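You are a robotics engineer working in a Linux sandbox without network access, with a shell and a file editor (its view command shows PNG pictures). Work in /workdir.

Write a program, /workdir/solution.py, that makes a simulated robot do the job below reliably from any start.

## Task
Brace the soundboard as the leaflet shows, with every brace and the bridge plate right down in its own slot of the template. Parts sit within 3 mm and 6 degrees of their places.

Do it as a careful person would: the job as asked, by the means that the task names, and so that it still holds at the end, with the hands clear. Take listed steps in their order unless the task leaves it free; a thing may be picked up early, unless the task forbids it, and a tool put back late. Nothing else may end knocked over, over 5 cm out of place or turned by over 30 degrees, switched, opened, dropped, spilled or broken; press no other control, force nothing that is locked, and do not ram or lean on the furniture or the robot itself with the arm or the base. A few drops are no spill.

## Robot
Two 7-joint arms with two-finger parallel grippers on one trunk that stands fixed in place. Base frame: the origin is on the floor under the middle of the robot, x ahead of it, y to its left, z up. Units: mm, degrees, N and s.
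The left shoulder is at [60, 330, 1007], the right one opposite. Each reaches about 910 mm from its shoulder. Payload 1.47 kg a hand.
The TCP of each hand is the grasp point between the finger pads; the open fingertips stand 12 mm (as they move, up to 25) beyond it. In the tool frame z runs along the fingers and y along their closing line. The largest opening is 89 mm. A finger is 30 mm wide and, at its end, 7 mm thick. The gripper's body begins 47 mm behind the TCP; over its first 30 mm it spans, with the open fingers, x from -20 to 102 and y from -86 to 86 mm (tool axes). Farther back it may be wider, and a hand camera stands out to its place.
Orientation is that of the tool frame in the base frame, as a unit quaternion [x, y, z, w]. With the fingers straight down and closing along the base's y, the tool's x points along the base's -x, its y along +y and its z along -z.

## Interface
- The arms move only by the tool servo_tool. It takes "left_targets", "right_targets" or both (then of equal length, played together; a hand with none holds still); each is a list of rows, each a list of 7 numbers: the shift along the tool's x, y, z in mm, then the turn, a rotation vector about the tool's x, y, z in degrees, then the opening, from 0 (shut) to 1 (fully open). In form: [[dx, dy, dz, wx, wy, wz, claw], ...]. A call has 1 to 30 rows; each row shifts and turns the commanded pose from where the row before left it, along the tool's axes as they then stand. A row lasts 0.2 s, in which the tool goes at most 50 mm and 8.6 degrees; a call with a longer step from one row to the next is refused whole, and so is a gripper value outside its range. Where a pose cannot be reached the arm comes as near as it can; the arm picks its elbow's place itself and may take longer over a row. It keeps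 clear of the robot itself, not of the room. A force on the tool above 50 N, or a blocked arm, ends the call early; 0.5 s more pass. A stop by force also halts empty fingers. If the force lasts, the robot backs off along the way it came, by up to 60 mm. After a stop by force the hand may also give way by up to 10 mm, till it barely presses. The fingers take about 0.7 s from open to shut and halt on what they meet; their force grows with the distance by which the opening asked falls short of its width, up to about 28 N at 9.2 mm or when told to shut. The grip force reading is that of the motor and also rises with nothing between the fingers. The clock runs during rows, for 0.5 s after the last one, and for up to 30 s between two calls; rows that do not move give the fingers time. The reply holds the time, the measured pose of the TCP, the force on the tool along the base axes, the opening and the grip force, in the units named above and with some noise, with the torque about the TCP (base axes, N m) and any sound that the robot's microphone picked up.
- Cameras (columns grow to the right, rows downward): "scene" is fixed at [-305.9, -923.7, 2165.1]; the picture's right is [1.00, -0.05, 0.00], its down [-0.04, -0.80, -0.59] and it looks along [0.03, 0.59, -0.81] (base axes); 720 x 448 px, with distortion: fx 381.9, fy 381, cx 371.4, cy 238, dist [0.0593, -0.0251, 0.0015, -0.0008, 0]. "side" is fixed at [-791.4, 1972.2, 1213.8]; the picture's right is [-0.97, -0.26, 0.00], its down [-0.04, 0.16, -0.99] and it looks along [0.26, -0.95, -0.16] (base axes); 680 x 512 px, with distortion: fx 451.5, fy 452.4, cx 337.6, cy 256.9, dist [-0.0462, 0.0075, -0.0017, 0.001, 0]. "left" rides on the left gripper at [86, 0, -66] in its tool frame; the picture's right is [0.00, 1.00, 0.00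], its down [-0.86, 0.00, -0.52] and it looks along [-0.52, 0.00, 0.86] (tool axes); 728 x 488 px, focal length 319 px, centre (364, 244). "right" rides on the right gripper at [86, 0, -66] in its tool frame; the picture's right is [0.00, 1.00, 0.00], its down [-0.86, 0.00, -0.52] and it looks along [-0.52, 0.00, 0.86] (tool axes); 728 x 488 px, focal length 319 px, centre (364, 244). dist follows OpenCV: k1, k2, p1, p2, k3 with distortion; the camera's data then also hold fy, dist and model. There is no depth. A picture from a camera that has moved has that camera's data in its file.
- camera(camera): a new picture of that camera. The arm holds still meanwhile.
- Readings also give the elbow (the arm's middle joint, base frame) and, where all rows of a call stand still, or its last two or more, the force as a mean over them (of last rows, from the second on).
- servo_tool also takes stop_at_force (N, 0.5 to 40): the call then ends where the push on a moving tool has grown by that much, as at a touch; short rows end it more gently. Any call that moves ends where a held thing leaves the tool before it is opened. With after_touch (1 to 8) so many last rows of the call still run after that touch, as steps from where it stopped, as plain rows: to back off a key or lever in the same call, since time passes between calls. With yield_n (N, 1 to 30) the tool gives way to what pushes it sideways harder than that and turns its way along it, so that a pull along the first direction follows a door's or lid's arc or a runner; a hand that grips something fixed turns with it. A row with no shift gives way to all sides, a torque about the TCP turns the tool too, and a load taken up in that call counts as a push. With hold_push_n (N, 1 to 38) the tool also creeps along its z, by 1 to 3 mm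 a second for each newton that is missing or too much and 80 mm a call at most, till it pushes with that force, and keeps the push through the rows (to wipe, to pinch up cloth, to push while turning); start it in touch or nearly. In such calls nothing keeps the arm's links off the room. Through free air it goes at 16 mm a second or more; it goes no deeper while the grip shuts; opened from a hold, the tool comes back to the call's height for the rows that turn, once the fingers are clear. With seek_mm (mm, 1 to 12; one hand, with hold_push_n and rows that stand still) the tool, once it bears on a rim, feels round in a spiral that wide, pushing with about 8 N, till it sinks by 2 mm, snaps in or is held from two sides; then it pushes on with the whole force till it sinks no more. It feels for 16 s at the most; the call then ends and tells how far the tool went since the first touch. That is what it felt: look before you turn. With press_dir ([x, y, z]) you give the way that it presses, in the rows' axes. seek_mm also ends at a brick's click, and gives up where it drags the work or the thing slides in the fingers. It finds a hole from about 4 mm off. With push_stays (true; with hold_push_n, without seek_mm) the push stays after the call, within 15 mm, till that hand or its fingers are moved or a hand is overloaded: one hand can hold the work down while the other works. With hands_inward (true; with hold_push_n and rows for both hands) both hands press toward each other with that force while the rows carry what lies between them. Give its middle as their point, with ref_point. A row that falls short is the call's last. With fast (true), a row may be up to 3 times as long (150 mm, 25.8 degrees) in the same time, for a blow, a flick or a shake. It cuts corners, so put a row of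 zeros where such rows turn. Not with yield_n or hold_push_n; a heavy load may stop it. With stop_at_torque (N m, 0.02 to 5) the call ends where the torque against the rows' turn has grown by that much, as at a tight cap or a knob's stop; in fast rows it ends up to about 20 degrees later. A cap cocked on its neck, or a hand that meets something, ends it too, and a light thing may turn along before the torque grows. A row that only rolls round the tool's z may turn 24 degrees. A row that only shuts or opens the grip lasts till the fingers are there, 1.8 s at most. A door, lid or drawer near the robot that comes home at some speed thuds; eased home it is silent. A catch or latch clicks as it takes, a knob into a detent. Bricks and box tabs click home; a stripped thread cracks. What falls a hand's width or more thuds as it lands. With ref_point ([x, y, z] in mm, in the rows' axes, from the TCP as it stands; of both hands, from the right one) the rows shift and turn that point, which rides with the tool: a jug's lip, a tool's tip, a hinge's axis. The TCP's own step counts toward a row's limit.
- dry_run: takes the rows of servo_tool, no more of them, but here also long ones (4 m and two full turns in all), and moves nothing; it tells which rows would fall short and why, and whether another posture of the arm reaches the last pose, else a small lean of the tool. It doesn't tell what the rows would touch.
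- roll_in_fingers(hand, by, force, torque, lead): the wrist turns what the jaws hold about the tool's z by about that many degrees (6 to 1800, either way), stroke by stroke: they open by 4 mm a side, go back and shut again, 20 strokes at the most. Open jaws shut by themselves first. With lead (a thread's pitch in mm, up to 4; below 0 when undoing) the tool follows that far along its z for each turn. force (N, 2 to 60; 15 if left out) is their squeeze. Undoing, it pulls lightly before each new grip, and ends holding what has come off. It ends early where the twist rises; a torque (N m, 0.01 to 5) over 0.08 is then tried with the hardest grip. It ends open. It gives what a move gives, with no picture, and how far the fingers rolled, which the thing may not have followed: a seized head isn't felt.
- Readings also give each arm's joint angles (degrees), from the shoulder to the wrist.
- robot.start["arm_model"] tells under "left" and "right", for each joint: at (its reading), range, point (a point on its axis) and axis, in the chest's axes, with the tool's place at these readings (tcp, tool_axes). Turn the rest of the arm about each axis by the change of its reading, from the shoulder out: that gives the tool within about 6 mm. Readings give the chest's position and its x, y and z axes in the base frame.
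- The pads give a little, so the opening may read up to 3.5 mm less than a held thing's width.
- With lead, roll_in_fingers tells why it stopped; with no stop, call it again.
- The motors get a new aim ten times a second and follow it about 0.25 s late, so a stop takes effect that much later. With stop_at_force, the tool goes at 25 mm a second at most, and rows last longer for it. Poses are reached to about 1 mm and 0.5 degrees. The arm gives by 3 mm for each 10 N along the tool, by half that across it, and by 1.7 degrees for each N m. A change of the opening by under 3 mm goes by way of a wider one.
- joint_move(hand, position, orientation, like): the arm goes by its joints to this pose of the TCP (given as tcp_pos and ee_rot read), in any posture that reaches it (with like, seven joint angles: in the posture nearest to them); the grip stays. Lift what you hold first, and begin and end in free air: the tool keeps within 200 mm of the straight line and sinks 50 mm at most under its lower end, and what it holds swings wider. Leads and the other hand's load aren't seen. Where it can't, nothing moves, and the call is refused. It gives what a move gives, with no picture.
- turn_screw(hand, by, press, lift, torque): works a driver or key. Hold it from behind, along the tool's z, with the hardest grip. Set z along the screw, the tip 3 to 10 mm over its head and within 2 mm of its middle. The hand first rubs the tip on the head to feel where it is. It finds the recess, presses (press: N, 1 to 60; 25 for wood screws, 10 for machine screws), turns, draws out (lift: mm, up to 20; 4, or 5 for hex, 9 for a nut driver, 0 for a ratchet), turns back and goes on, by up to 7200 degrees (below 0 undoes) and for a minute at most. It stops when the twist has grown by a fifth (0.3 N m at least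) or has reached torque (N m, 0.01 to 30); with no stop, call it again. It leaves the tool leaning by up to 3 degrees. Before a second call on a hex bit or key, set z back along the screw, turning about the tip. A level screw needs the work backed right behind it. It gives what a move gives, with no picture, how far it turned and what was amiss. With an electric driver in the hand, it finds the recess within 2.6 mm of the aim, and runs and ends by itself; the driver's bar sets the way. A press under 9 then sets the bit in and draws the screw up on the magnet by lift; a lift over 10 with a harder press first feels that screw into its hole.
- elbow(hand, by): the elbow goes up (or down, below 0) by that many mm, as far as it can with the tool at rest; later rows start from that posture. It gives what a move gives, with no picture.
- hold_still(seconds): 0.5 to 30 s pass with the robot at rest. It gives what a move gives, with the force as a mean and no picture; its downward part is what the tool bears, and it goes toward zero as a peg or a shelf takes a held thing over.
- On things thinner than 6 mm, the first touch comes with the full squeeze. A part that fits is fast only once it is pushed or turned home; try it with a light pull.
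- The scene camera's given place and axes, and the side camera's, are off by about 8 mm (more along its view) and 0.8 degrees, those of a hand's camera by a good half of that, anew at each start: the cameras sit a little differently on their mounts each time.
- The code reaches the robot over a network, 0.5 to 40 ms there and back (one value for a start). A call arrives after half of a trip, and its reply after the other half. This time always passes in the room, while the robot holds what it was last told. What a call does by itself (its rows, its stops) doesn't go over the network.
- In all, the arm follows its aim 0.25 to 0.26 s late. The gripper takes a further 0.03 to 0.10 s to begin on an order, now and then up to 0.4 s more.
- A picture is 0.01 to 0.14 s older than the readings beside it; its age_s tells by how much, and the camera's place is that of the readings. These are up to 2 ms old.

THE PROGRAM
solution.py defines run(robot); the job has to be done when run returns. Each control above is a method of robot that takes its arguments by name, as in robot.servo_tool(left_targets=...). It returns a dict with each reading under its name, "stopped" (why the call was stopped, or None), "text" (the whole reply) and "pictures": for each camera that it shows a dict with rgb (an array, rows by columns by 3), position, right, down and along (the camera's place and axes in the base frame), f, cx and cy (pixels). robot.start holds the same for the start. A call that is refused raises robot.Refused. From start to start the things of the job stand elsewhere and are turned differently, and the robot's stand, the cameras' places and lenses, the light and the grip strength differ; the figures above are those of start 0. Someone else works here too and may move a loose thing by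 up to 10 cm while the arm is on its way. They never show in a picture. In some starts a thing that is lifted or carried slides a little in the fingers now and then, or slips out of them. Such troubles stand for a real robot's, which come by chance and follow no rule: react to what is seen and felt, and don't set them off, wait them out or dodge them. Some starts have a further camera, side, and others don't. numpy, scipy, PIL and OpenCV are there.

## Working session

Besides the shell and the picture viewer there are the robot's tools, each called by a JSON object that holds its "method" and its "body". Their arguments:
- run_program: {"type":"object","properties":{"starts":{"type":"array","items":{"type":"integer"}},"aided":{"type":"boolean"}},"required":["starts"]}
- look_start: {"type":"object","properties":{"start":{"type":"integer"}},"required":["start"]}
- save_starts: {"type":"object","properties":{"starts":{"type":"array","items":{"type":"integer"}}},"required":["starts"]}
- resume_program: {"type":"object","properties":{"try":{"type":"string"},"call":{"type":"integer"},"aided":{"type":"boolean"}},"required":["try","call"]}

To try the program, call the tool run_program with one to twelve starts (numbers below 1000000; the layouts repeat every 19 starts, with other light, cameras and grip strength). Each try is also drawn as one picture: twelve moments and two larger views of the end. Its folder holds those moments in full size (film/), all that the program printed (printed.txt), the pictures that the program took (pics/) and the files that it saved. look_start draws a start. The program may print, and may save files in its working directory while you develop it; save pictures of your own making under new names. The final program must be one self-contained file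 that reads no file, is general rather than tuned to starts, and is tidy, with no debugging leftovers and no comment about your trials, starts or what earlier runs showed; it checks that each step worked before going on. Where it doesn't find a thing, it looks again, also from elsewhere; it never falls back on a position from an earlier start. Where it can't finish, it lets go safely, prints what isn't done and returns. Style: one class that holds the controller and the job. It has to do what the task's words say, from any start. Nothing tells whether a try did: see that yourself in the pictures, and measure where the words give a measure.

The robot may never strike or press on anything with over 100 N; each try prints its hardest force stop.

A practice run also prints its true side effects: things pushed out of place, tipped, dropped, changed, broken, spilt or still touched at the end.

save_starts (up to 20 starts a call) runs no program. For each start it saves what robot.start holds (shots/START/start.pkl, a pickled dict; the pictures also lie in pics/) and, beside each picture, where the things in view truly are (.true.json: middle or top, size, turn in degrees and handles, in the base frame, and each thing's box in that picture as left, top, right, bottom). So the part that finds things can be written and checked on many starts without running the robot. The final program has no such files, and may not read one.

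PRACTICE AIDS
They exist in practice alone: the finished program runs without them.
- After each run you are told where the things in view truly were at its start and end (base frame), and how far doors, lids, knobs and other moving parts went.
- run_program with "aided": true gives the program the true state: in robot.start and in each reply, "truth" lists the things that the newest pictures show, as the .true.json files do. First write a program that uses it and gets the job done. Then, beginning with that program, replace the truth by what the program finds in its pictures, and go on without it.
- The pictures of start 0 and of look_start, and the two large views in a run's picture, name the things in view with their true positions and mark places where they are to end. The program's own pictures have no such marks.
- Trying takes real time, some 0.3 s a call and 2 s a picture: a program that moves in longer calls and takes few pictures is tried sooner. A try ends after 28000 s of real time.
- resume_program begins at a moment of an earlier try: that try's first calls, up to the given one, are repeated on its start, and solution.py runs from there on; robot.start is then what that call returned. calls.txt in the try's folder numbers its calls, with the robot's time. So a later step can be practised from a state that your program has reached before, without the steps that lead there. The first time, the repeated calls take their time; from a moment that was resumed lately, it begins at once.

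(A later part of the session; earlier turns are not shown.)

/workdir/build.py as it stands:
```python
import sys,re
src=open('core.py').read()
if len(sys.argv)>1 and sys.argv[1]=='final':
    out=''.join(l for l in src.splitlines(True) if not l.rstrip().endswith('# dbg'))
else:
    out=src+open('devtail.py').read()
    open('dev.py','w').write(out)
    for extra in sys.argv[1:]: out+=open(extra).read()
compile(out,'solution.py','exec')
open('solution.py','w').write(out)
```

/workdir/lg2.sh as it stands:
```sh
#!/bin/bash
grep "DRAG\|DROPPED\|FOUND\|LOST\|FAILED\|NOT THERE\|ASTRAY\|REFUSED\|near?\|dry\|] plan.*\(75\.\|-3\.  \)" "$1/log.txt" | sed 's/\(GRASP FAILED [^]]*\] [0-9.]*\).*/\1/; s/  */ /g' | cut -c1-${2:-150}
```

View /workdir/v/end_check.png

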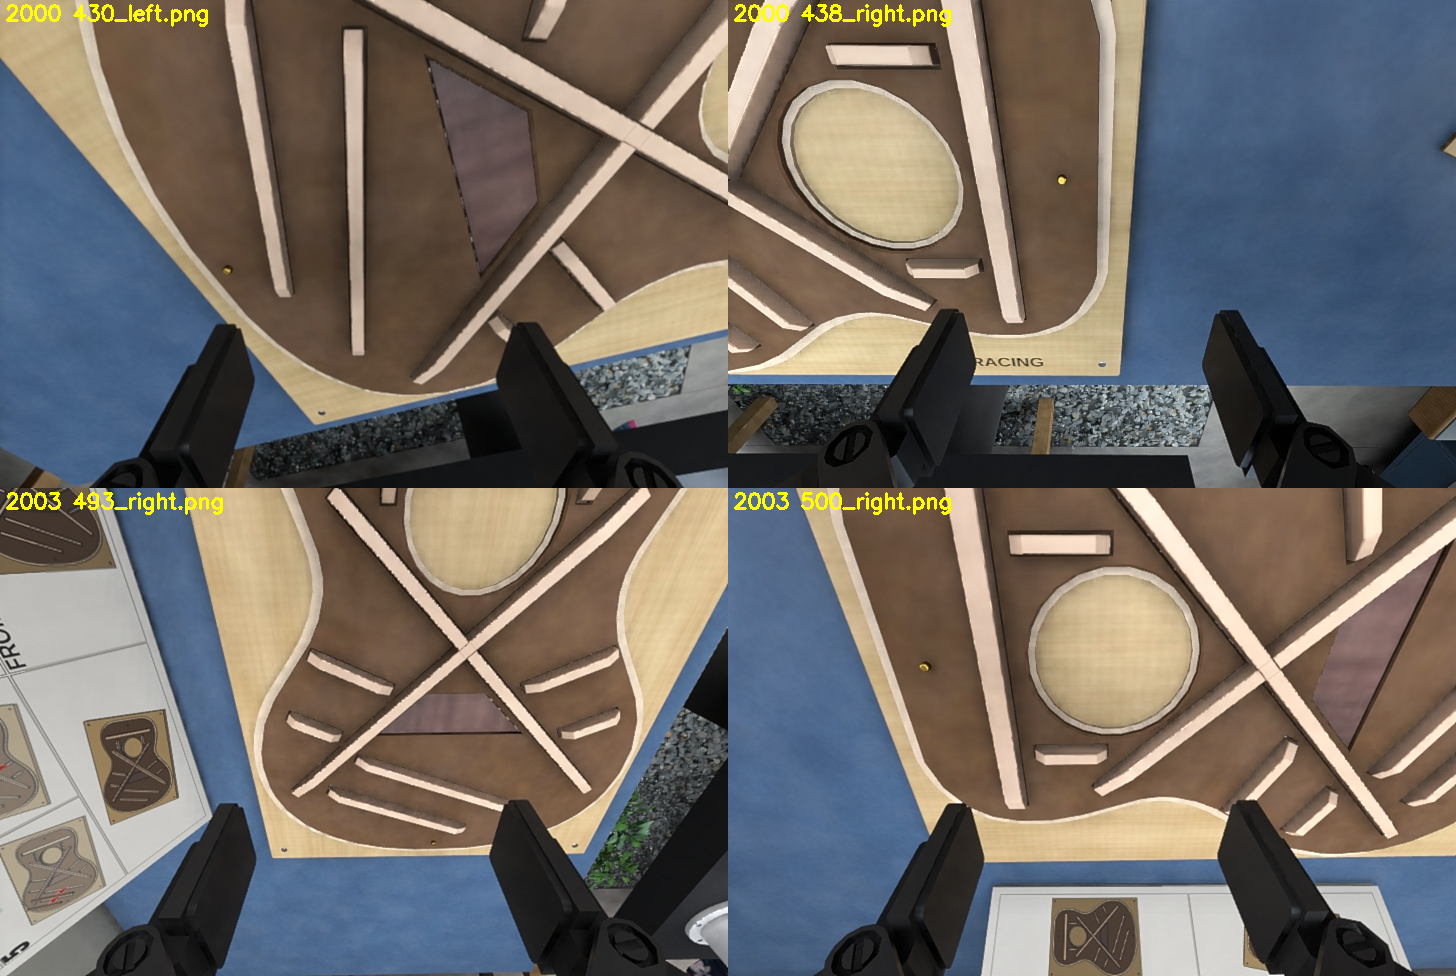

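{"method": "run_program", "body": {"starts": [2010,2011,2012,2013,2014,2015,2016,2017,2018,31337,500123,777001]}}

```text
start 2010: the program ran to its end; ended at 615 s after 392 calls; force stops 0; side effects: none; picture: runs/026_start2010/film.png
truly, at the start (base frame, mm): notched brace middle [696.0, 215.0, 748.0], turned 177.0 degrees; bridging brace middle [643.0, -366.0, 748.0], turned -5.0 degrees; wide brace middle [573.0, 265.0, 748.0], turned -1.0 degrees; long tone bar middle [710.0, 365.0, 748.0], turned 158.0 degrees; short tone bar middle [574.0, 394.0, 748.0], turned 89.0 degrees; finger brace middle [515.0, -415.0, 748.0], turned 0.0 degrees; stub brace middle [617.0, -415.0, 748.0], turned 2.0 degrees; stub brace middle [772.0, -437.0, 748.0], turned 6.0 degrees; finger brace middle [520.0, -508.0, 748.0], turned 52.0 degrees; stub brace middle [634.0, -456.0, 748.0], turned 25.0 degrees; stub brace middle [765.0, -489.0, 748.0], turned -14.0 degrees; bridge plate middle [659.0, -572.0, 755.0], turned -63.0 degrees
truly, at the end (base frame, mm): notched brace middle [644.0, -54.0, 769.0], turned -45.0 degrees; bridging brace middle [696.0, -53.0, 769.0], turned -135.0 degrees; wide brace middle [670.0, -243.0, 769.0], turned 0.0 degrees; long tone bar middle [663.0, 67.0, 769.0], turned 159.0 degrees; short tone bar middle [714.0, 99.0, 769.0], turned 158.0 degrees; finger brace middle [580.0, -58.0, 769.0], turned 25.0 degrees; stub brace middle [734.0, -199.0, 769.0], turned 90.0 degrees; stub brace middle [606.0, -199.0, 769.0], turned 90.0 degrees; finger brace middle [761.0, -58.0, 769.0], turned -25.0 degrees; stub brace middle [544.0, -8.0, 769.0], turned 25.0 degrees; stub brace middle [796.0, -7.0, 769.0], turned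 -25.0 degrees; bridge plate middle [670.0, -17.0, 762.0], turned -90.0 degrees; plate rest middle [659.0, -572.0, 747.0], turned -63.0 degrees
All the parts are down in their slots.

start 2011: the program ran to its end; ended at 830 s after 525 calls; force stops 0; side effects: none; picture: runs/026_start2011/film.png
truly, at the start (base frame, mm): notched brace middle [612.0, 332.0, 748.0], turned 3.0 degrees; bridging brace middle [611.0, -268.0, 748.0], turned -5.0 degrees; wide brace middle [535.0, 387.0, 748.0], turned 1.0 degrees; long tone bar middle [530.0, 420.0, 748.0], turned 0.0 degrees; short tone bar middle [623.0, 511.0, 748.0], turned 57.0 degrees; finger brace middle [461.0, -334.0, 748.0], turned 4.0 degrees; stub brace middle [566.0, -327.0, 748.0], turned -1.0 degrees; stub brace middle [670.0, -322.0, 748.0], turned -4.0 degrees; finger brace middle [465.0, -377.0, 748.0], turned 1.0 degrees; stub brace middle [570.0, -363.0, 748.0], turned 7.0 degrees; stub brace middle [664.0, -401.0, 748.0], turned 27.0 degrees; bridge plate middle [553.0, -423.0, 755.0], turned -91.0 degrees; plate rest middle [553.0, -423.0, 747.0], turned -91.0 degrees
truly, at the end (base frame, mm): notched brace middle [594.0, 46.0, 769.0], turned -45.0 degrees; bridging brace middle [647.0, 46.0, 769.0], turned -135.0 degrees; wide brace middle [620.0, -143.0, 769.0], turned 0.0 degrees; long tone bar middle [613.0, 167.0, 769.0], turned -21.0 degrees; short tone bar middle [663.0, 199.0, 769.0], turned -21.0 degrees; finger brace middle [710.0, 42.0, 769.0], turned 155.0 degrees; stub brace middle [556.0, -99.0, 769.0], turned -90.0 degrees; stub brace middle [745.0, 92.0, 769.0], turned -25.0 degrees; finger brace middle [530.0, 42.0, 769.0], turned 25.0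 degrees; stub brace middle [684.0, -99.0, 769.0], turned 90.0 degrees; stub brace middle [495.0, 93.0, 769.0], turned 25.0 degrees; bridge plate middle [620.0, 83.0, 762.0], turned -90.0 degrees; plate rest middle [553.0, -423.0, 747.0], turned -91.0 degrees; clamp bar middle [770.0, -790.0, 748.0], turned -90.0 degrees
All the parts are down in their slots.

start 2012: the program ran to its end; ended at 431 s after 258 calls; force stops 0; side effects: none; picture: runs/026_start2012/film.png
truly, at the start (base frame, mm): notched brace middle [621.0, 176.0, 748.0], turned 5.0 degrees; bridging brace middle [645.0, -406.0, 748.0], turned 0.0 degrees; wide brace middle [656.0, 245.0, 748.0], turned -7.0 degrees; long tone bar middle [619.0, 405.0, 748.0], turned 15.0 degrees; short tone bar middle [534.0, 320.0, 748.0], turned 4.0 degrees; finger brace middle [529.0, -434.0, 748.0], turned 3.0 degrees; stub brace middle [552.0, -484.0, 748.0], turned 6.0 degrees; stub brace middle [682.0, -467.0, 748.0], turned 25.0 degrees; finger brace middle [467.0, -536.0, 748.0], turned -117.0 degrees; stub brace middle [480.0, -473.0, 748.0], turned -4.0 degrees; stub brace middle [672.0, -514.0, 748.0], turned -21.0 degrees; bridge plate middle [624.0, -594.0, 755.0], turned -96.0 degrees
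truly, at the end (base frame, mm): notched brace middle [594.0, -104.0, 769.0], turned -45.0 degrees; bridging brace middle [646.0, -104.0, 769.0], turned -135.0 degrees; wide brace middle [656.0, 245.0, 748.0], turned -7.0 degrees; long tone bar middle [613.0, 17.0, 769.0], turned -21.0 degrees; short tone bar middle [663.0, 49.0, 769.0], turned -21.0 degrees; finger brace middle [711.0, -109.0, 769.0], turned -25.0 degrees; stub brace middle [552.0, -484.0, 748.0], turned 6.0 degrees; stub brace middle [682.0, -467.0, 748.0], turned 25.0 degrees; finger brace middle [478.0, -119.0, 773.0], turned -122.0 degrees; stub brace middle [480.0, -473.0, 748.0], turned -4.0 degrees; stub brace middle [672.0, -514.0, 748.0], turned -21.0 degrees; bridge plate middle [620.0, -67.0, 762.0], turned -90.0 degrees; plate rest middle [624.0, -594.0, 747.0], turned -96.0 degrees
Stopped: the left arm is stuck
Not set: finger brace, wide brace, stub brace, stub brace, stub brace, stub brace

start 2013: the program ran to its end; ended at 577 s after 370 calls; force stops 0; side effects: none; picture: runs/026_start2013/film.png
truly, at the start (base frame, mm): notched brace middle [666.0, 239.0, 748.0], turned -3.0 degrees; bridging brace middle [631.0, -379.0, 748.0], turned 3.0 degrees; wide brace middle [540.0, 275.0, 748.0], turned 0.0 degrees; long tone bar middle [723.0, 307.0, 748.0], turned -180.0 degrees; short tone bar middle [611.0, 414.0, 748.0], turned -175.0 degrees; finger brace middle [479.0, -441.0, 748.0], turned 15.0 degrees; stub brace middle [569.0, -419.0, 748.0], turned 7.0 degrees; stub brace middle [650.0, -415.0, 748.0], turned 0.0 degrees; finger brace middle [475.0, -486.0, 748.0], turned 178.0 degrees; stub brace middle [565.0, -455.0, 748.0], turned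 -9.0 degrees; stub brace middle [754.0, -417.0, 748.0], turned -176.0 degrees; bridge plate middle [505.0, -551.0, 755.0], turned -85.0 degrees; plate rest middle [505.0, -551.0, 747.0], turned -85.0 degrees
truly, at the end (base frame, mm): notched brace middle [594.0, -54.0, 769.0], turned -45.0 degrees; bridging brace middle [646.0, -53.0, 769.0], turned -135.0 degrees; wide brace middle [620.0, -243.0, 769.0], turned 0.0 degrees; long tone bar middle [613.0, 67.0, 769.0], turned 158.0 degrees; short tone bar middle [663.0, 99.0, 769.0], turned 159.0 degrees; finger brace middle [530.0, -59.0, 769.0], turned 25.0 degrees; stub brace middle [494.0, -7.0, 769.0], turned 25.0 degrees; finger brace middle [711.0, -58.0, 769.0], turned 155.0 degrees; stub brace middle [745.0, -7.0, 769.0], turned -24.0 degrees; stub brace middle [556.0, -199.0, 769.0], turned -90.0 degrees; bridge plate middle [619.0, -17.0, 762.0], turned -90.0 degrees; plate rest middle [505.0, -552.0, 747.0], turned -85.0 degrees
All the parts are down in their slots.

start 2014: the program ran to its end; ended at 552 s after 365 calls; force stops 0; side effects: none; picture: runs/026_start2014/film.png
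truly, at the start (base frame, mm): notched brace middle [626.0, 371.0, 748.0], turned -2.0 degrees; bridging brace middle [628.0, -217.0, 748.0], turned -1.0 degrees; wide brace middle [578.0, 431.0, 748.0], turned -1.0 degrees; long tone bar middle [590.0, 474.0, 748.0], turned 0.0 degrees; short tone bar middle [503.0, 595.0, 748.0], turned -82.0 degrees; finger brace middle [550.0, -277.0, 748.0], turned -64.0 degrees; stub brace middle [614.0, -262.0, 748.0], turned -6.0 degrees; stub brace middle [700.0, -265.0, 748.0], turned 10.0 degrees; finger brace middle [499.0, -376.0, 748.0], turned -3.0 degrees; stub brace middle [643.0, -349.0, 748.0], turned -16.0 degrees; stub brace middle [772.0, -291.0, 748.0], turned 10.0 degrees; bridge plate middle [661.0, -415.0, 755.0], turned -98.0 degrees; plate rest middle [661.0, -415.0, 747.0], turned -98.0 degrees
truly, at the end (base frame, mm): notched brace middle [644.0, 96.0, 769.0], turned -45.0 degrees; bridging brace middle [696.0, 96.0, 769.0], turned -135.0 degrees; wide brace middle [670.0, -93.0, 769.0], turned 0.0 degrees; long tone bar middle [662.0, 217.0, 769.0], turned -21.0 degrees; short tone bar middle [713.0, 250.0, 769.0], turned -21.0 degrees; finger brace middle [761.0, 91.0, 769.0], turned -25.0 degrees; stub brace middle [795.0, 143.0, 769.0], turned -25.0 degrees; stub brace middle [544.0, 143.0, 769.0], turned 24.0 degrees; finger brace middle [580.0, 91.0, 769.0], turned 25.0 degrees; stub brace middle [606.0, -49.0, 769.0], turned -90.0 degrees; stub brace middle [734.0, -49.0, 769.0], turned 90.0 degrees; bridge plate middle [669.0, 133.0, 762.0], turned -90.0 degrees; plate rest middle [661.0, -415.0, 747.0], turned -98.0 degrees; clamp bar middle [820.0, -740.0, 748.0], turned -90.0 degrees
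All the parts are down in their slots.

start 2015: the program ran to its end; ended at 608 s after 378 calls; force stops 0; side effects: none; picture: runs/026_start2015/film.png
truly, at the start (base frame, mm): notched brace middle [589.0, 314.0, 748.0], turned -1.0 degrees; bridging brace middle [619.0, -262.0, 748.0], turned -1.0 degrees; wide brace middle [541.0, 371.0, 748.0], turned 2.0 degrees; long tone bar middle [637.0, 446.0, 748.0], turned -3.0 degrees; short tone bar middle [643.0, 555.0, 748.0], turned -145.0 degrees; finger brace middle [442.0, -327.0, 748.0], turned -10.0 degrees; stub brace middle [576.0, -301.0, 748.0], turned 5.0 degrees; stub brace middle [723.0, -296.0, 748.0], turned -6.0 degrees; finger brace middle [452.0, -360.0, 748.0], turned -4.0 degrees; stub brace middle [559.0, -353.0, 748.0], turned -12.0 degrees; stub brace middle [683.0, -394.0, 748.0], turned 5.0 degrees; bridge plate middle [525.0, -427.0, 755.0], turned -69.0 degrees; plate rest middle [525.0, -427.0, 747.0], turned -69.0 degrees
truly, at the end (base frame, mm): notched brace middle [594.0, 46.0, 769.0], turned -45.0 degrees; bridging brace middle [646.0, 46.0, 769.0], turned -135.0 degrees; wide brace middle [620.0, -143.0, 769.0], turned 0.0 degrees; long tone bar middle [613.0, 168.0, 769.0], turned -21.0 degrees; short tone bar middle [664.0, 199.0, 769.0], turned 158.0 degrees; finger brace middle [711.0, 41.0, 769.0], turned -25.0 degrees; stub brace middle [495.0, 93.0, 769.0], turned 25.0 degrees; stub brace middle [684.0, -99.0, 769.0], turned -90.0 degrees; finger brace middle [529.0, 42.0, 769.0], turned 25.0 degrees; stub brace middle [746.0, 92.0, 769.0], turned -25.0 degrees; stub brace middle [556.0, -99.0, 769.0], turned 90.0 degrees; bridge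 plate middle [619.0, 83.0, 762.0], turned -90.0 degrees; plate rest middle [525.0, -427.0, 747.0], turned -69.0 degrees; clamp bar middle [770.0, -790.0, 748.0], turned -90.0 degrees
All the parts are down in their slots.

start 2016: the program ran to its end; ended at 630 s after 385 calls; force stops 0; side effects: none; picture: runs/026_start2016/film.png
truly, at the start (base frame, mm): notched brace middle [639.0, 282.0, 748.0], turned -2.0 degrees; bridging brace middle [638.0, -308.0, 748.0], turned 3.0 degrees; wide brace middle [626.0, 320.0, 748.0], turned 2.0 degrees; long tone bar middle [590.0, 361.0, 748.0], turned -4.0 degrees; short tone bar middle [546.0, 473.0, 748.0], turned -179.0 degrees; finger brace middle [491.0, -375.0, 748.0], turned 3.0 degrees; stub brace middle [595.0, -375.0, 748.0], turned 6.0 degrees; stub brace middle [696.0, -366.0, 748.0], turned 20.0 degrees; finger brace middle [476.0, -455.0, 748.0], turned 101.0 degrees; stub brace middle [583.0, -446.0, 748.0], turned -19.0 degrees; stub brace middle [790.0, -433.0, 748.0], turned -14.0 degrees; bridge plate middle [699.0, -490.0, 755.0], turned -98.0 degrees
truly, at the end (base frame, mm): notched brace middle [643.0, -4.0, 769.0], turned -45.0 degrees; bridging brace middle [696.0, -3.0, 769.0], turned -135.0 degrees; wide brace middle [670.0, -193.0, 769.0], turned 0.0 degrees; long tone bar middle [663.0, 118.0, 769.0], turned -21.0 degrees; short tone bar middle [713.0, 150.0, 769.0], turned 159.0 degrees; finger brace middle [580.0, -9.0, 769.0], turned 25.0 degrees; stub brace middle [734.0, -149.0, 769.0], turned 90.0 degrees; stub brace middle [545.0, 42.0, 769.0], turned 25.0 degrees; finger brace middle [760.0, -8.0, 769.0], turned 155.0 degrees; stub brace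 middle [795.0, 43.0, 769.0], turned -25.0 degrees; stub brace middle [606.0, -149.0, 769.0], turned -90.0 degrees; bridge plate middle [670.0, 33.0, 762.0], turned -90.0 degrees; plate rest middle [698.0, -490.0, 747.0], turned -98.0 degrees
All the parts are down in their slots.

start 2017: the program ran to its end; ended at 610 s after 383 calls; force stops 0; side effects: none; picture: runs/026_start2017/film.png
truly, at the start (base frame, mm): notched brace middle [613.0, 335.0, 748.0], turned 4.0 degrees; bridging brace middle [701.0, -271.0, 748.0], turned -1.0 degrees; wide brace middle [548.0, 376.0, 748.0], turned -1.0 degrees; long tone bar middle [764.0, 436.0, 748.0], turned 14.0 degrees; short tone bar middle [607.0, 558.0, 748.0], turned -92.0 degrees; finger brace middle [438.0, -292.0, 748.0], turned -25.0 degrees; stub brace middle [560.0, -309.0, 748.0], turned -9.0 degrees; stub brace middle [647.0, -315.0, 748.0], turned 22.0 degrees; finger brace middle [476.0, -356.0, 748.0], turned 159.0 degrees; stub brace middle [565.0, -360.0, 748.0], turned 10.0 degrees; stub brace middle [675.0, -357.0, 748.0], turned 12.0 degrees; bridge plate middle [625.0, -454.0, 755.0], turned -71.0 degrees; plate rest middle [625.0, -454.0, 747.0], turned -71.0 degrees
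truly, at the end (base frame, mm): notched brace middle [594.0, 46.0, 769.0], turned -45.0 degrees; bridging brace middle [646.0, 47.0, 769.0], turned -135.0 degrees; wide brace middle [620.0, -143.0, 769.0], turned 0.0 degrees; long tone bar middle [612.0, 168.0, 769.0], turned -21.0 degrees; short tone bar middle [663.0, 200.0, 769.0], turned -21.0 degrees; finger brace middle [711.0, 42.0, 769.0], turned -25.0 degrees; stub brace middle [746.0, 92.0, 769.0], turned -25.0 degrees; stub brace middle [495.0, 92.0, 769.0], turned 25.0 degrees; finger brace middle [529.0, 42.0, 769.0], turned -155.0 degrees; stub brace middle [556.0, -99.0, 769.0], turned 90.0 degrees; stub brace middle [684.0, -99.0, 769.0], turned 90.0 degrees; bridge plate middle [620.0, 83.0, 762.0], turned -90.0 degrees; plate rest middle [625.0, -454.0, 747.0], turned -71.0 degrees; clamp bar middle [770.0, -790.0, 748.0], turned -90.0 degrees
All the parts are down in their slots.

start 2018: the program ran to its end; ended at 647 s after 399 calls; force stops 0; side effects: none; picture: runs/026_start2018/film.png
truly, at the start (base frame, mm): notched brace middle [577.0, 288.0, 748.0], turned -178.0 degrees; bridging brace middle [677.0, -323.0, 748.0], turned 2.0 degrees; wide brace middle [536.0, 323.0, 748.0], turned -2.0 degrees; long tone bar middle [605.0, 501.0, 748.0], turned 174.0 degrees; short tone bar middle [507.0, 402.0, 748.0], turned 169.0 degrees; finger brace middle [450.0, -367.0, 748.0], turned 6.0 degrees; stub brace middle [534.0, -358.0, 748.0], turned 3.0 degrees; stub brace middle [614.0, -378.0, 748.0], turned -14.0 degrees; finger brace middle [479.0, -422.0, 748.0], turned -6.0 degrees; stub brace middle [656.0, -448.0, 748.0], turned 1.0 degrees; stub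 brace middle [761.0, -402.0, 748.0], turned -22.0 degrees; bridge plate middle [625.0, -531.0, 755.0], turned -54.0 degrees; plate rest middle [625.0, -531.0, 747.0], turned -54.0 degrees
truly, at the end (base frame, mm): notched brace middle [594.0, -4.0, 769.0], turned -45.0 degrees; bridging brace middle [646.0, -4.0, 769.0], turned -135.0 degrees; wide brace middle [620.0, -194.0, 769.0], turned 0.0 degrees; long tone bar middle [613.0, 117.0, 769.0], turned 158.0 degrees; short tone bar middle [664.0, 149.0, 769.0], turned 159.0 degrees; finger brace middle [710.0, -8.0, 769.0], turned 155.0 degrees; stub brace middle [494.0, 43.0, 769.0], turned 25.0 degrees; stub brace middle [684.0, -149.0, 769.0], turned -90.0 degrees; finger brace middle [529.0, -8.0, 769.0], turned 25.0 degrees; stub brace middle [556.0, -149.0, 769.0], turned 90.0 degrees; stub brace middle [746.0, 42.0, 769.0], turned -25.0 degrees; bridge plate middle [619.0, 33.0, 762.0], turned -90.0 degrees; plate rest middle [625.0, -531.0, 747.0], turned -54.0 degrees; clamp bar middle [770.0, -840.0, 748.0], turned -90.0 degrees
All the parts are down in their slots.

start 31337: the program ran to its end; ended at 657 s after 409 calls; force stops 0; side effects: none; picture: runs/026_start31337/film.png
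truly, at the start (base frame, mm): notched brace middle [639.0, 271.0, 748.0], turned 4.0 degrees; bridging brace middle [680.0, -311.0, 748.0], turned -2.0 degrees; wide brace middle [603.0, 329.0, 748.0], turned 1.0 degrees; long tone bar middle [707.0, 399.0, 748.0], turned -175.0 degrees; short tone bar middle [685.0, 488.0, 748.0], turned 39.0 degrees; finger brace middle [524.0, -368.0, 748.0], turned -47.0 degrees; stub brace middle [594.0, -364.0, 748.0], turned 4.0 degrees; stub brace middle [750.0, -352.0, 748.0], turned -10.0 degrees; finger brace middle [503.0, -473.0, 748.0], turned -164.0 degrees; stub brace middle [622.0, -445.0, 748.0], turned 11.0 degrees; stub brace middle [793.0, -396.0, 748.0], turned 11.0 degrees; bridge plate middle [766.0, -510.0, 755.0], turned -76.0 degrees
truly, at the end (base frame, mm): notched brace middle [644.0, -4.0, 769.0], turned -45.0 degrees; bridging brace middle [697.0, -4.0, 769.0], turned -135.0 degrees; wide brace middle [670.0, -193.0, 769.0], turned 0.0 degrees; long tone bar middle [662.0, 118.0, 769.0], turned 159.0 degrees; short tone bar middle [713.0, 150.0, 769.0], turned -21.0 degrees; finger brace middle [761.0, -9.0, 769.0], turned -25.0 degrees; stub brace middle [796.0, 42.0, 769.0], turned -25.0 degrees; stub brace middle [606.0, -149.0, 769.0], turned 90.0 degrees; finger brace middle [580.0, -8.0, 769.0], turned -155.0 degrees; stub brace middle [544.0, 42.0, 769.0], turned 24.0 degrees; stub brace middle [734.0, -149.0, 769.0], turned 90.0 degrees; bridge plate middle [669.0, 33.0, 762.0], turned -90.0 degrees; plate rest middle [766.0, -510.0, 747.0], turned -76.0 degrees
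All the parts are down in their slots.

start 500123: the program ran to its end; ended at 606 s after 383 calls; force stops 0; side effects: none; picture: runs/026_start500123/film.png
truly, at the start (base frame, mm): notched brace middle [652.0, 219.0, 748.0], turned -176.0 degrees; bridging brace middle [710.0, -368.0, 748.0], turned 0.0 degrees; wide brace middle [598.0, 286.0, 748.0], turned -177.0 degrees; long tone bar middle [657.0, 357.0, 748.0], turned -8.0 degrees; short tone bar middle [596.0, 464.0, 748.0], turned 37.0 degrees; finger brace middle [505.0, -427.0, 748.0], turned -9.0 degrees; stub brace middle [631.0, -435.0, 748.0], turned -4.0 degrees; stub brace middle [776.0, -434.0, 748.0], turned -39.0 degrees; finger brace middle [493.0, -491.0, 748.0], turned -29.0 degrees; stub brace middle [576.0, -499.0, 748.0], turned -14.0 degrees; stub brace middle [784.0, -485.0, 748.0], turned 13.0 degrees; bridge plate middle [701.0, -576.0, 755.0], turned -111.0 degrees
truly, at the end (base frame, mm): notched brace middle [644.0, -54.0, 769.0], turned -45.0 degrees; bridging brace middle [697.0, -54.0, 769.0], turned -135.0 degrees; wide brace middle [670.0, -243.0, 769.0], turned 180.0 degrees; long tone bar middle [663.0, 67.0, 769.0], turned -21.0 degrees; short tone bar middle [714.0, 100.0, 769.0], turned -21.0 degrees; finger brace middle [761.0, -59.0, 769.0], turned 155.0 degrees; stub brace middle [545.0, -7.0, 769.0], turned 25.0 degrees; finger brace middle [579.0, -58.0, 769.0], turned 25.0 degrees; stub brace middle [796.0, -8.0, 769.0], turned -25.0 degrees; bridge plate middle [670.0, -17.0, 762.0], turned -90.0 degrees; plate rest middle [701.0, -575.0, 747.0], turned -111.0 degrees
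All the parts are down in their slots.

start 777001: the program ran to its end; ended at 683 s after 419 calls; force stops 0; side effects: none; picture: runs/026_start777001/film.png
truly, at the start (base frame, mm): notched brace middle [696.0, 215.0, 748.0], turned 177.0 degrees; bridging brace middle [643.0, -366.0, 748.0], turned -5.0 degrees; wide brace middle [573.0, 265.0, 748.0], turned -1.0 degrees; long tone bar middle [710.0, 365.0, 748.0], turned 158.0 degrees; short tone bar middle [574.0, 394.0, 748.0], turned 89.0 degrees; finger brace middle [515.0, -415.0, 748.0], turned 0.0 degrees; stub brace middle [617.0, -415.0, 748.0], turned 2.0 degrees; stub brace middle [772.0, -437.0, 748.0], turned 6.0 degrees; finger brace middle [520.0, -508.0, 748.0], turned 52.0 degrees; stub brace middle [634.0, -456.0, 748.0], turned 25.0 degrees; stub brace middle [765.0, -489.0, 748.0], turned -14.0 degrees; bridge plate middle [659.0, -572.0, 755.0], turned -63.0 degrees
truly, at the end (base frame, mm): notched brace middle [644.0, -53.0, 769.0], turned -45.0 degrees; bridging brace middle [696.0, -53.0, 769.0], turned -135.0 degrees; wide brace middle [670.0, -243.0, 769.0], turned 0.0 degrees; long tone bar middle [662.0, 68.0, 769.0], turned 159.0 degrees; short tone bar middle [714.0, 100.0, 769.0], turned 159.0 degrees; finger brace middle [579.0, -58.0, 769.0], turned 25.0 degrees; stub brace middle [735.0, -199.0, 769.0], turned 90.0 degrees; stub brace middle [606.0, -199.0, 769.0], turned 90.0 degrees; finger brace middle [760.0, -59.0, 769.0], turned -25.0 degrees; stub brace middle [545.0, -8.0, 769.0], turned 25.0 degrees; stub brace middle [795.0, -8.0, 769.0], turned -25.0 degrees; bridge plate middle [670.0, -17.0, 762.0], turned -90.0 degrees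; plate rest middle [659.0, -571.0, 747.0], turned -62.0 degrees
All the parts are down in their slots.
```

```bash
cd /workdir; cmp solution.py runs/026_start2012/solution.py && cp solution.py final_v1.py; cp core.py core_v8.py; tail -45 runs/026_start2012/calls.txt | tr '\n' ';'; echo; ls runs/026_start2012/pics | tail -14 | tr '\n' ' '; ls runs/026_start2012/film; cat devtail.py; cat resume.py | head -40
```

```text
213 341.6 s camera;214 343.3 s servo_tool;215 345.4 s servo_tool;216 346.5 s servo_tool;217 348.2 s servo_tool;218 352.6 s servo_tool;219 355.0 s servo_tool;220 356.0 s hold_still;221 356.0 s camera;222 357.5 s servo_tool;223 358.6 s hold_still;224 358.6 s camera;225 363.8 s servo_tool;226 364.8 s hold_still;227 364.8 s camera;228 366.3 s servo_tool;229 367.3 s hold_still;230 367.4 s camera;231 378.3 s servo_tool;232 378.3 s dry_run;233 379.3 s hold_still;234 379.3 s camera;235 381.0 s servo_tool;236 383.3 s servo_tool;237 384.4 s servo_tool;238 385.6 s servo_tool;239 388.7 s servo_tool;240 395.9 s servo_tool;241 397.9 s servo_tool;242 400.3 s servo_tool;243 401.4 s servo_tool;244 402.5 s servo_tool;245 404.0 s servo_tool;246 407.5 s servo_tool;247 408.4 s servo_tool;248 411.7 s servo_tool;249 412.4 s servo_tool;250 413.1 s servo_tool;251 416.1 s servo_tool;252 421.2 s servo_tool;253 422.3 s servo_tool;254 424.0 s servo_tool;255 425.2 s servo_tool;256 429.7 s joint_move;257 430.9 s servo_tool;
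242_right.json 242_right.png 247_right.json 247_right.png 255_right.json 255_right.png 259_right.json 259_right.png 262_right.json 262_right.png 265_right.json 265_right.png 270_right.json 270_right.png 00_0s.png
01_29s.png
02_54s.png
03_80s.png
04_105s.png
05_132s.png
06_159s.png
07_208s.png
08_245s.png
09_304s.png
10_359s.png
11_431s.png


# ---------------- development harness ----------------
import pickle, traceback, time, os
np.set_printoptions(precision=2, suppress=True, linewidth=200)
_S = Record(calls=[], n=0, imgs=0, out=".", views={})
def _fmt(v):
    if isinstance(v, (float, np.floating)): return f"{v:.2f}"
    if isinstance(v, dict): return "{" + ", ".join(f"{k}: {_fmt(x)}" for k, x in v.items()) + "}"
    return str(v)
_S.log = None
def dbg(*a): print(f"[{len(_S.calls)}]", *map(_fmt, a), file=_S.log, flush=True)
def P(T): return np.r_[T[:3, 3], Rotation.from_matrix(T[:3, :3]).as_euler("ZYX", degrees=True)]
def dbg_picture(view):
    if getattr(_S, "keep", False): _S.views[len(_S.calls)] = view
    view.n = len(_S.calls)
    return view
def dbg_truth(b, hand, near=None, kind=None):
    """True poses in the template's frame."""
    for t in b.readings.get("truth") or []:
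        if isinstance(t, dict) and "centre" in t:
            c = apply(inv(b.template[hand]), t["centre"])
            if (near is None or norm(c - near) < 25) and kind in (None, t["name"]): dbg("   truth", t["name"], c, t["yaw"], t.get("tilt"), t.get("foot_top_z"))
def dbg_image(name, im):
    cv2.imwrite(os.path.join(_S.out, f"dbg_{len(_S.calls):03d}_{name}.png"), np.uint8(im))
class _Rec:
    def __init__(s, robot): s._r = robot; s.start = robot.start; s.Refused = robot.Refused
    def __getattr__(s, name):
        def call(**k):
            r = getattr(s._r, name)(**k)
            q = dict(r); q["pictures"] = {h: {**c, "rgb": cv2.imencode(".png", c["rgb"])[1]} for h, c in r.get("pictures", {}).items()}
            _S.calls.append((name, k, q)); return r
        return call
_run = run
def run(robot):
    t0 = time.process_time(); _S.log = open("log.txt", "w")
    try: _run(_Rec(robot))
    except Exception: traceback.print_exc(); print(traceback.format_exc())
    finally:
        pickle.dump((robot.start, _S.calls), open("rec.pkl", "wb")); print("cpu", time.process_time() - t0, "calls", len(_S.calls))


# ---------------- development only: goes on from a stored state ----------------
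import glob
def _resumed(robot):
    for f in glob.glob("/workdir/states/*.pkl"):
        st = pickle.load(open(f, "rb"))
        if all(norm(np.subtract(st["readings"][h + "_tcp_pos"], robot.start[h + "_tcp_pos"])) < 5 for h in HANDS):
            b = Bracer(Record(start={**st["readings"]})); b.__dict__.update(st); b.robot = robot; b.readings.update(robot.start)
            dbg("resumed", f); return b
    raise RuntimeError("no state")
def _run(robot): experiment(_resumed(robot))
```

View /workdir/runs/026_start2012/film.png

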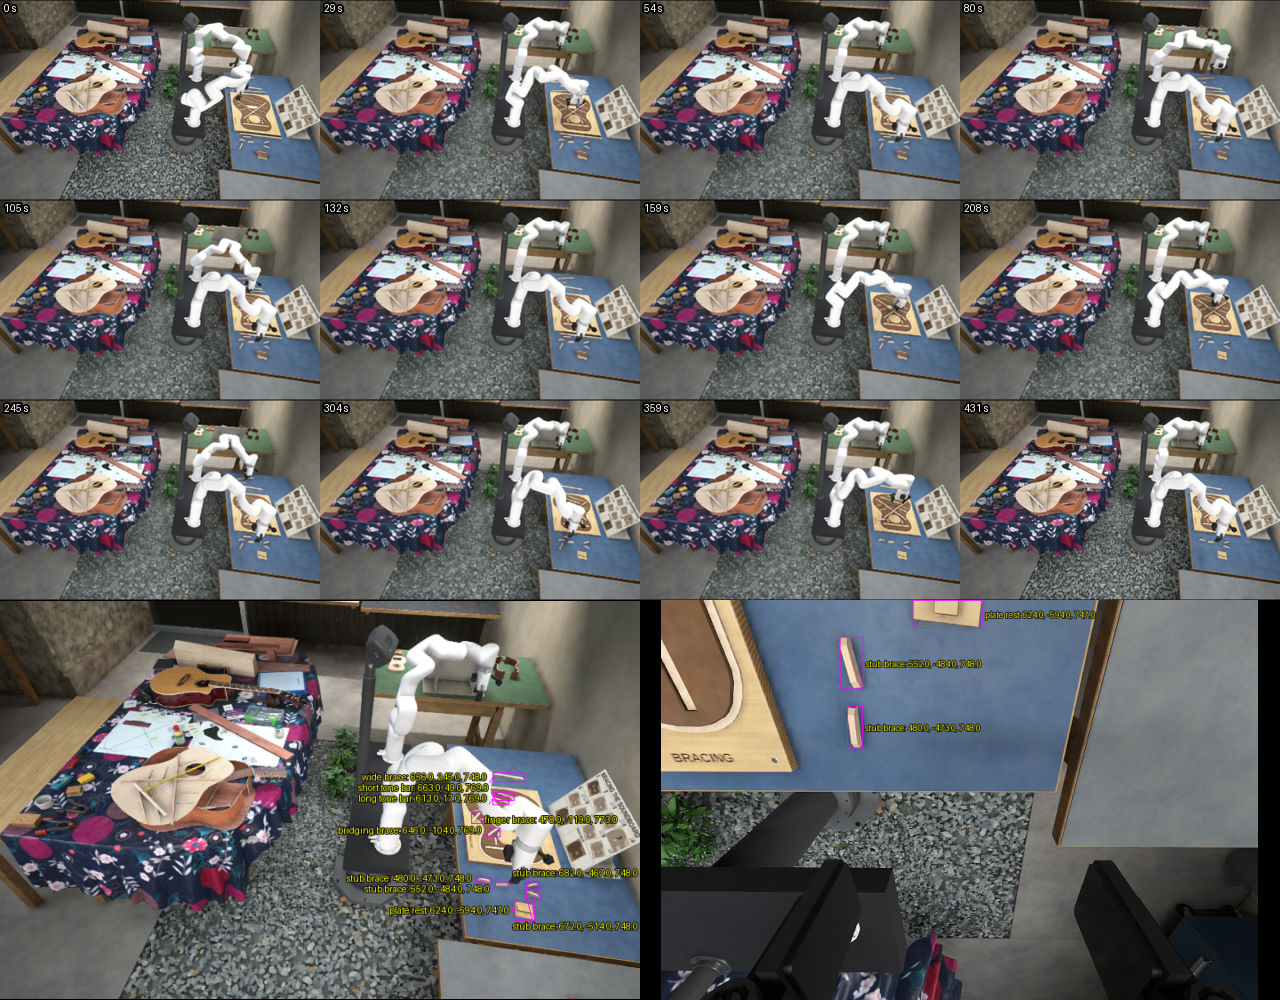

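```bash
cd /workdir; python3 build.py; python3 - <<'E'
import glob,cv2,numpy as np
fs=sorted(glob.glob('runs/026_start2012/pics/*.png'))[-6:]
ims=[cv2.resize(cv2.putText(cv2.imread(f),f.split('/')[-1],(5,25),0,0.9,(0,255,255),2),None,fx=.65,fy=.65) for f in fs]
cv2.imwrite('v/f2012.png',np.vstack([np.hstack(ims[:3]),np.hstack(ims[3:])]))
E
```

```text
(no output)
```

View /workdir/v/f2012.png

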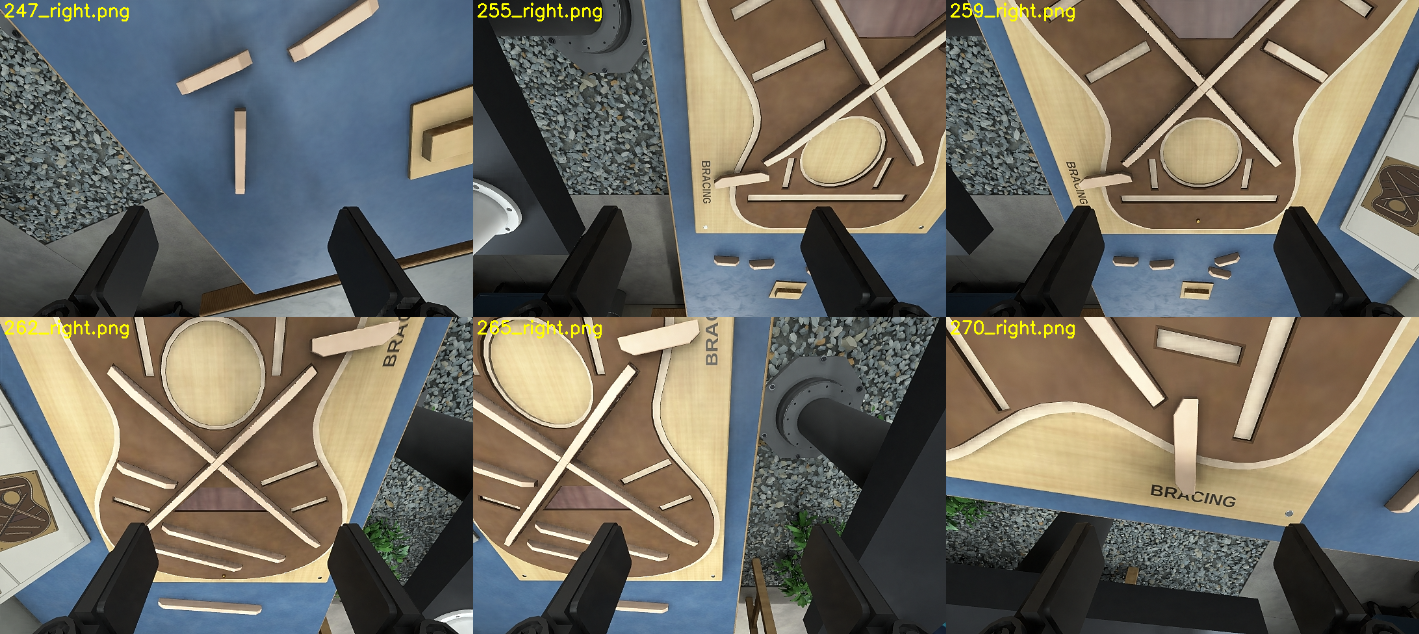

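{"method": "run_program", "body": {"starts": [2012], "aided": true}}

```text
start 2012: the program ran to its end; ended at 732 s after 435 calls; force stops 0; side effects: none; picture: runs/027_start2012/film.png
truly, at the start (base frame, mm): notched brace middle [621.0, 176.0, 748.0], turned 5.0 degrees; bridging brace middle [645.0, -406.0, 748.0], turned 0.0 degrees; wide brace middle [656.0, 245.0, 748.0], turned -7.0 degrees; long tone bar middle [619.0, 405.0, 748.0], turned 15.0 degrees; short tone bar middle [534.0, 320.0, 748.0], turned 4.0 degrees; finger brace middle [529.0, -434.0, 748.0], turned 3.0 degrees; stub brace middle [552.0, -484.0, 748.0], turned 6.0 degrees; stub brace middle [682.0, -467.0, 748.0], turned 25.0 degrees; finger brace middle [467.0, -536.0, 748.0], turned -117.0 degrees; stub brace middle [480.0, -473.0, 748.0], turned -4.0 degrees; stub brace middle [672.0, -514.0, 748.0], turned -21.0 degrees; bridge plate middle [624.0, -594.0, 755.0], turned -96.0 degrees
truly, at the end (base frame, mm): notched brace middle [594.0, -105.0, 769.0], turned -45.0 degrees; bridging brace middle [646.0, -104.0, 769.0], turned -135.0 degrees; wide brace middle [620.0, -293.0, 769.0], turned 0.0 degrees; long tone bar middle [612.0, 18.0, 769.0], turned -22.0 degrees; short tone bar middle [664.0, 49.0, 769.0], turned -22.0 degrees; finger brace middle [711.0, -108.0, 769.0], turned -25.0 degrees; stub brace middle [684.0, -249.0, 769.0], turned 90.0 degrees; stub brace middle [495.0, -57.0, 769.0], turned 25.0 degrees; finger brace middle [530.0, -108.0, 769.0], turned -155.0 degrees; stub brace middle [556.0, -249.0, 769.0], turned -90.0 degrees; stub brace middle [746.0, -57.0, 769.0], turned -25.0 degrees; bridge plate middle [619.0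, -67.0, 762.0], turned -90.0 degrees; plate rest middle [624.0, -594.0, 747.0], turned -96.0 degrees
All the parts are down in their slots.
cpu 71.485924476 calls 435
```

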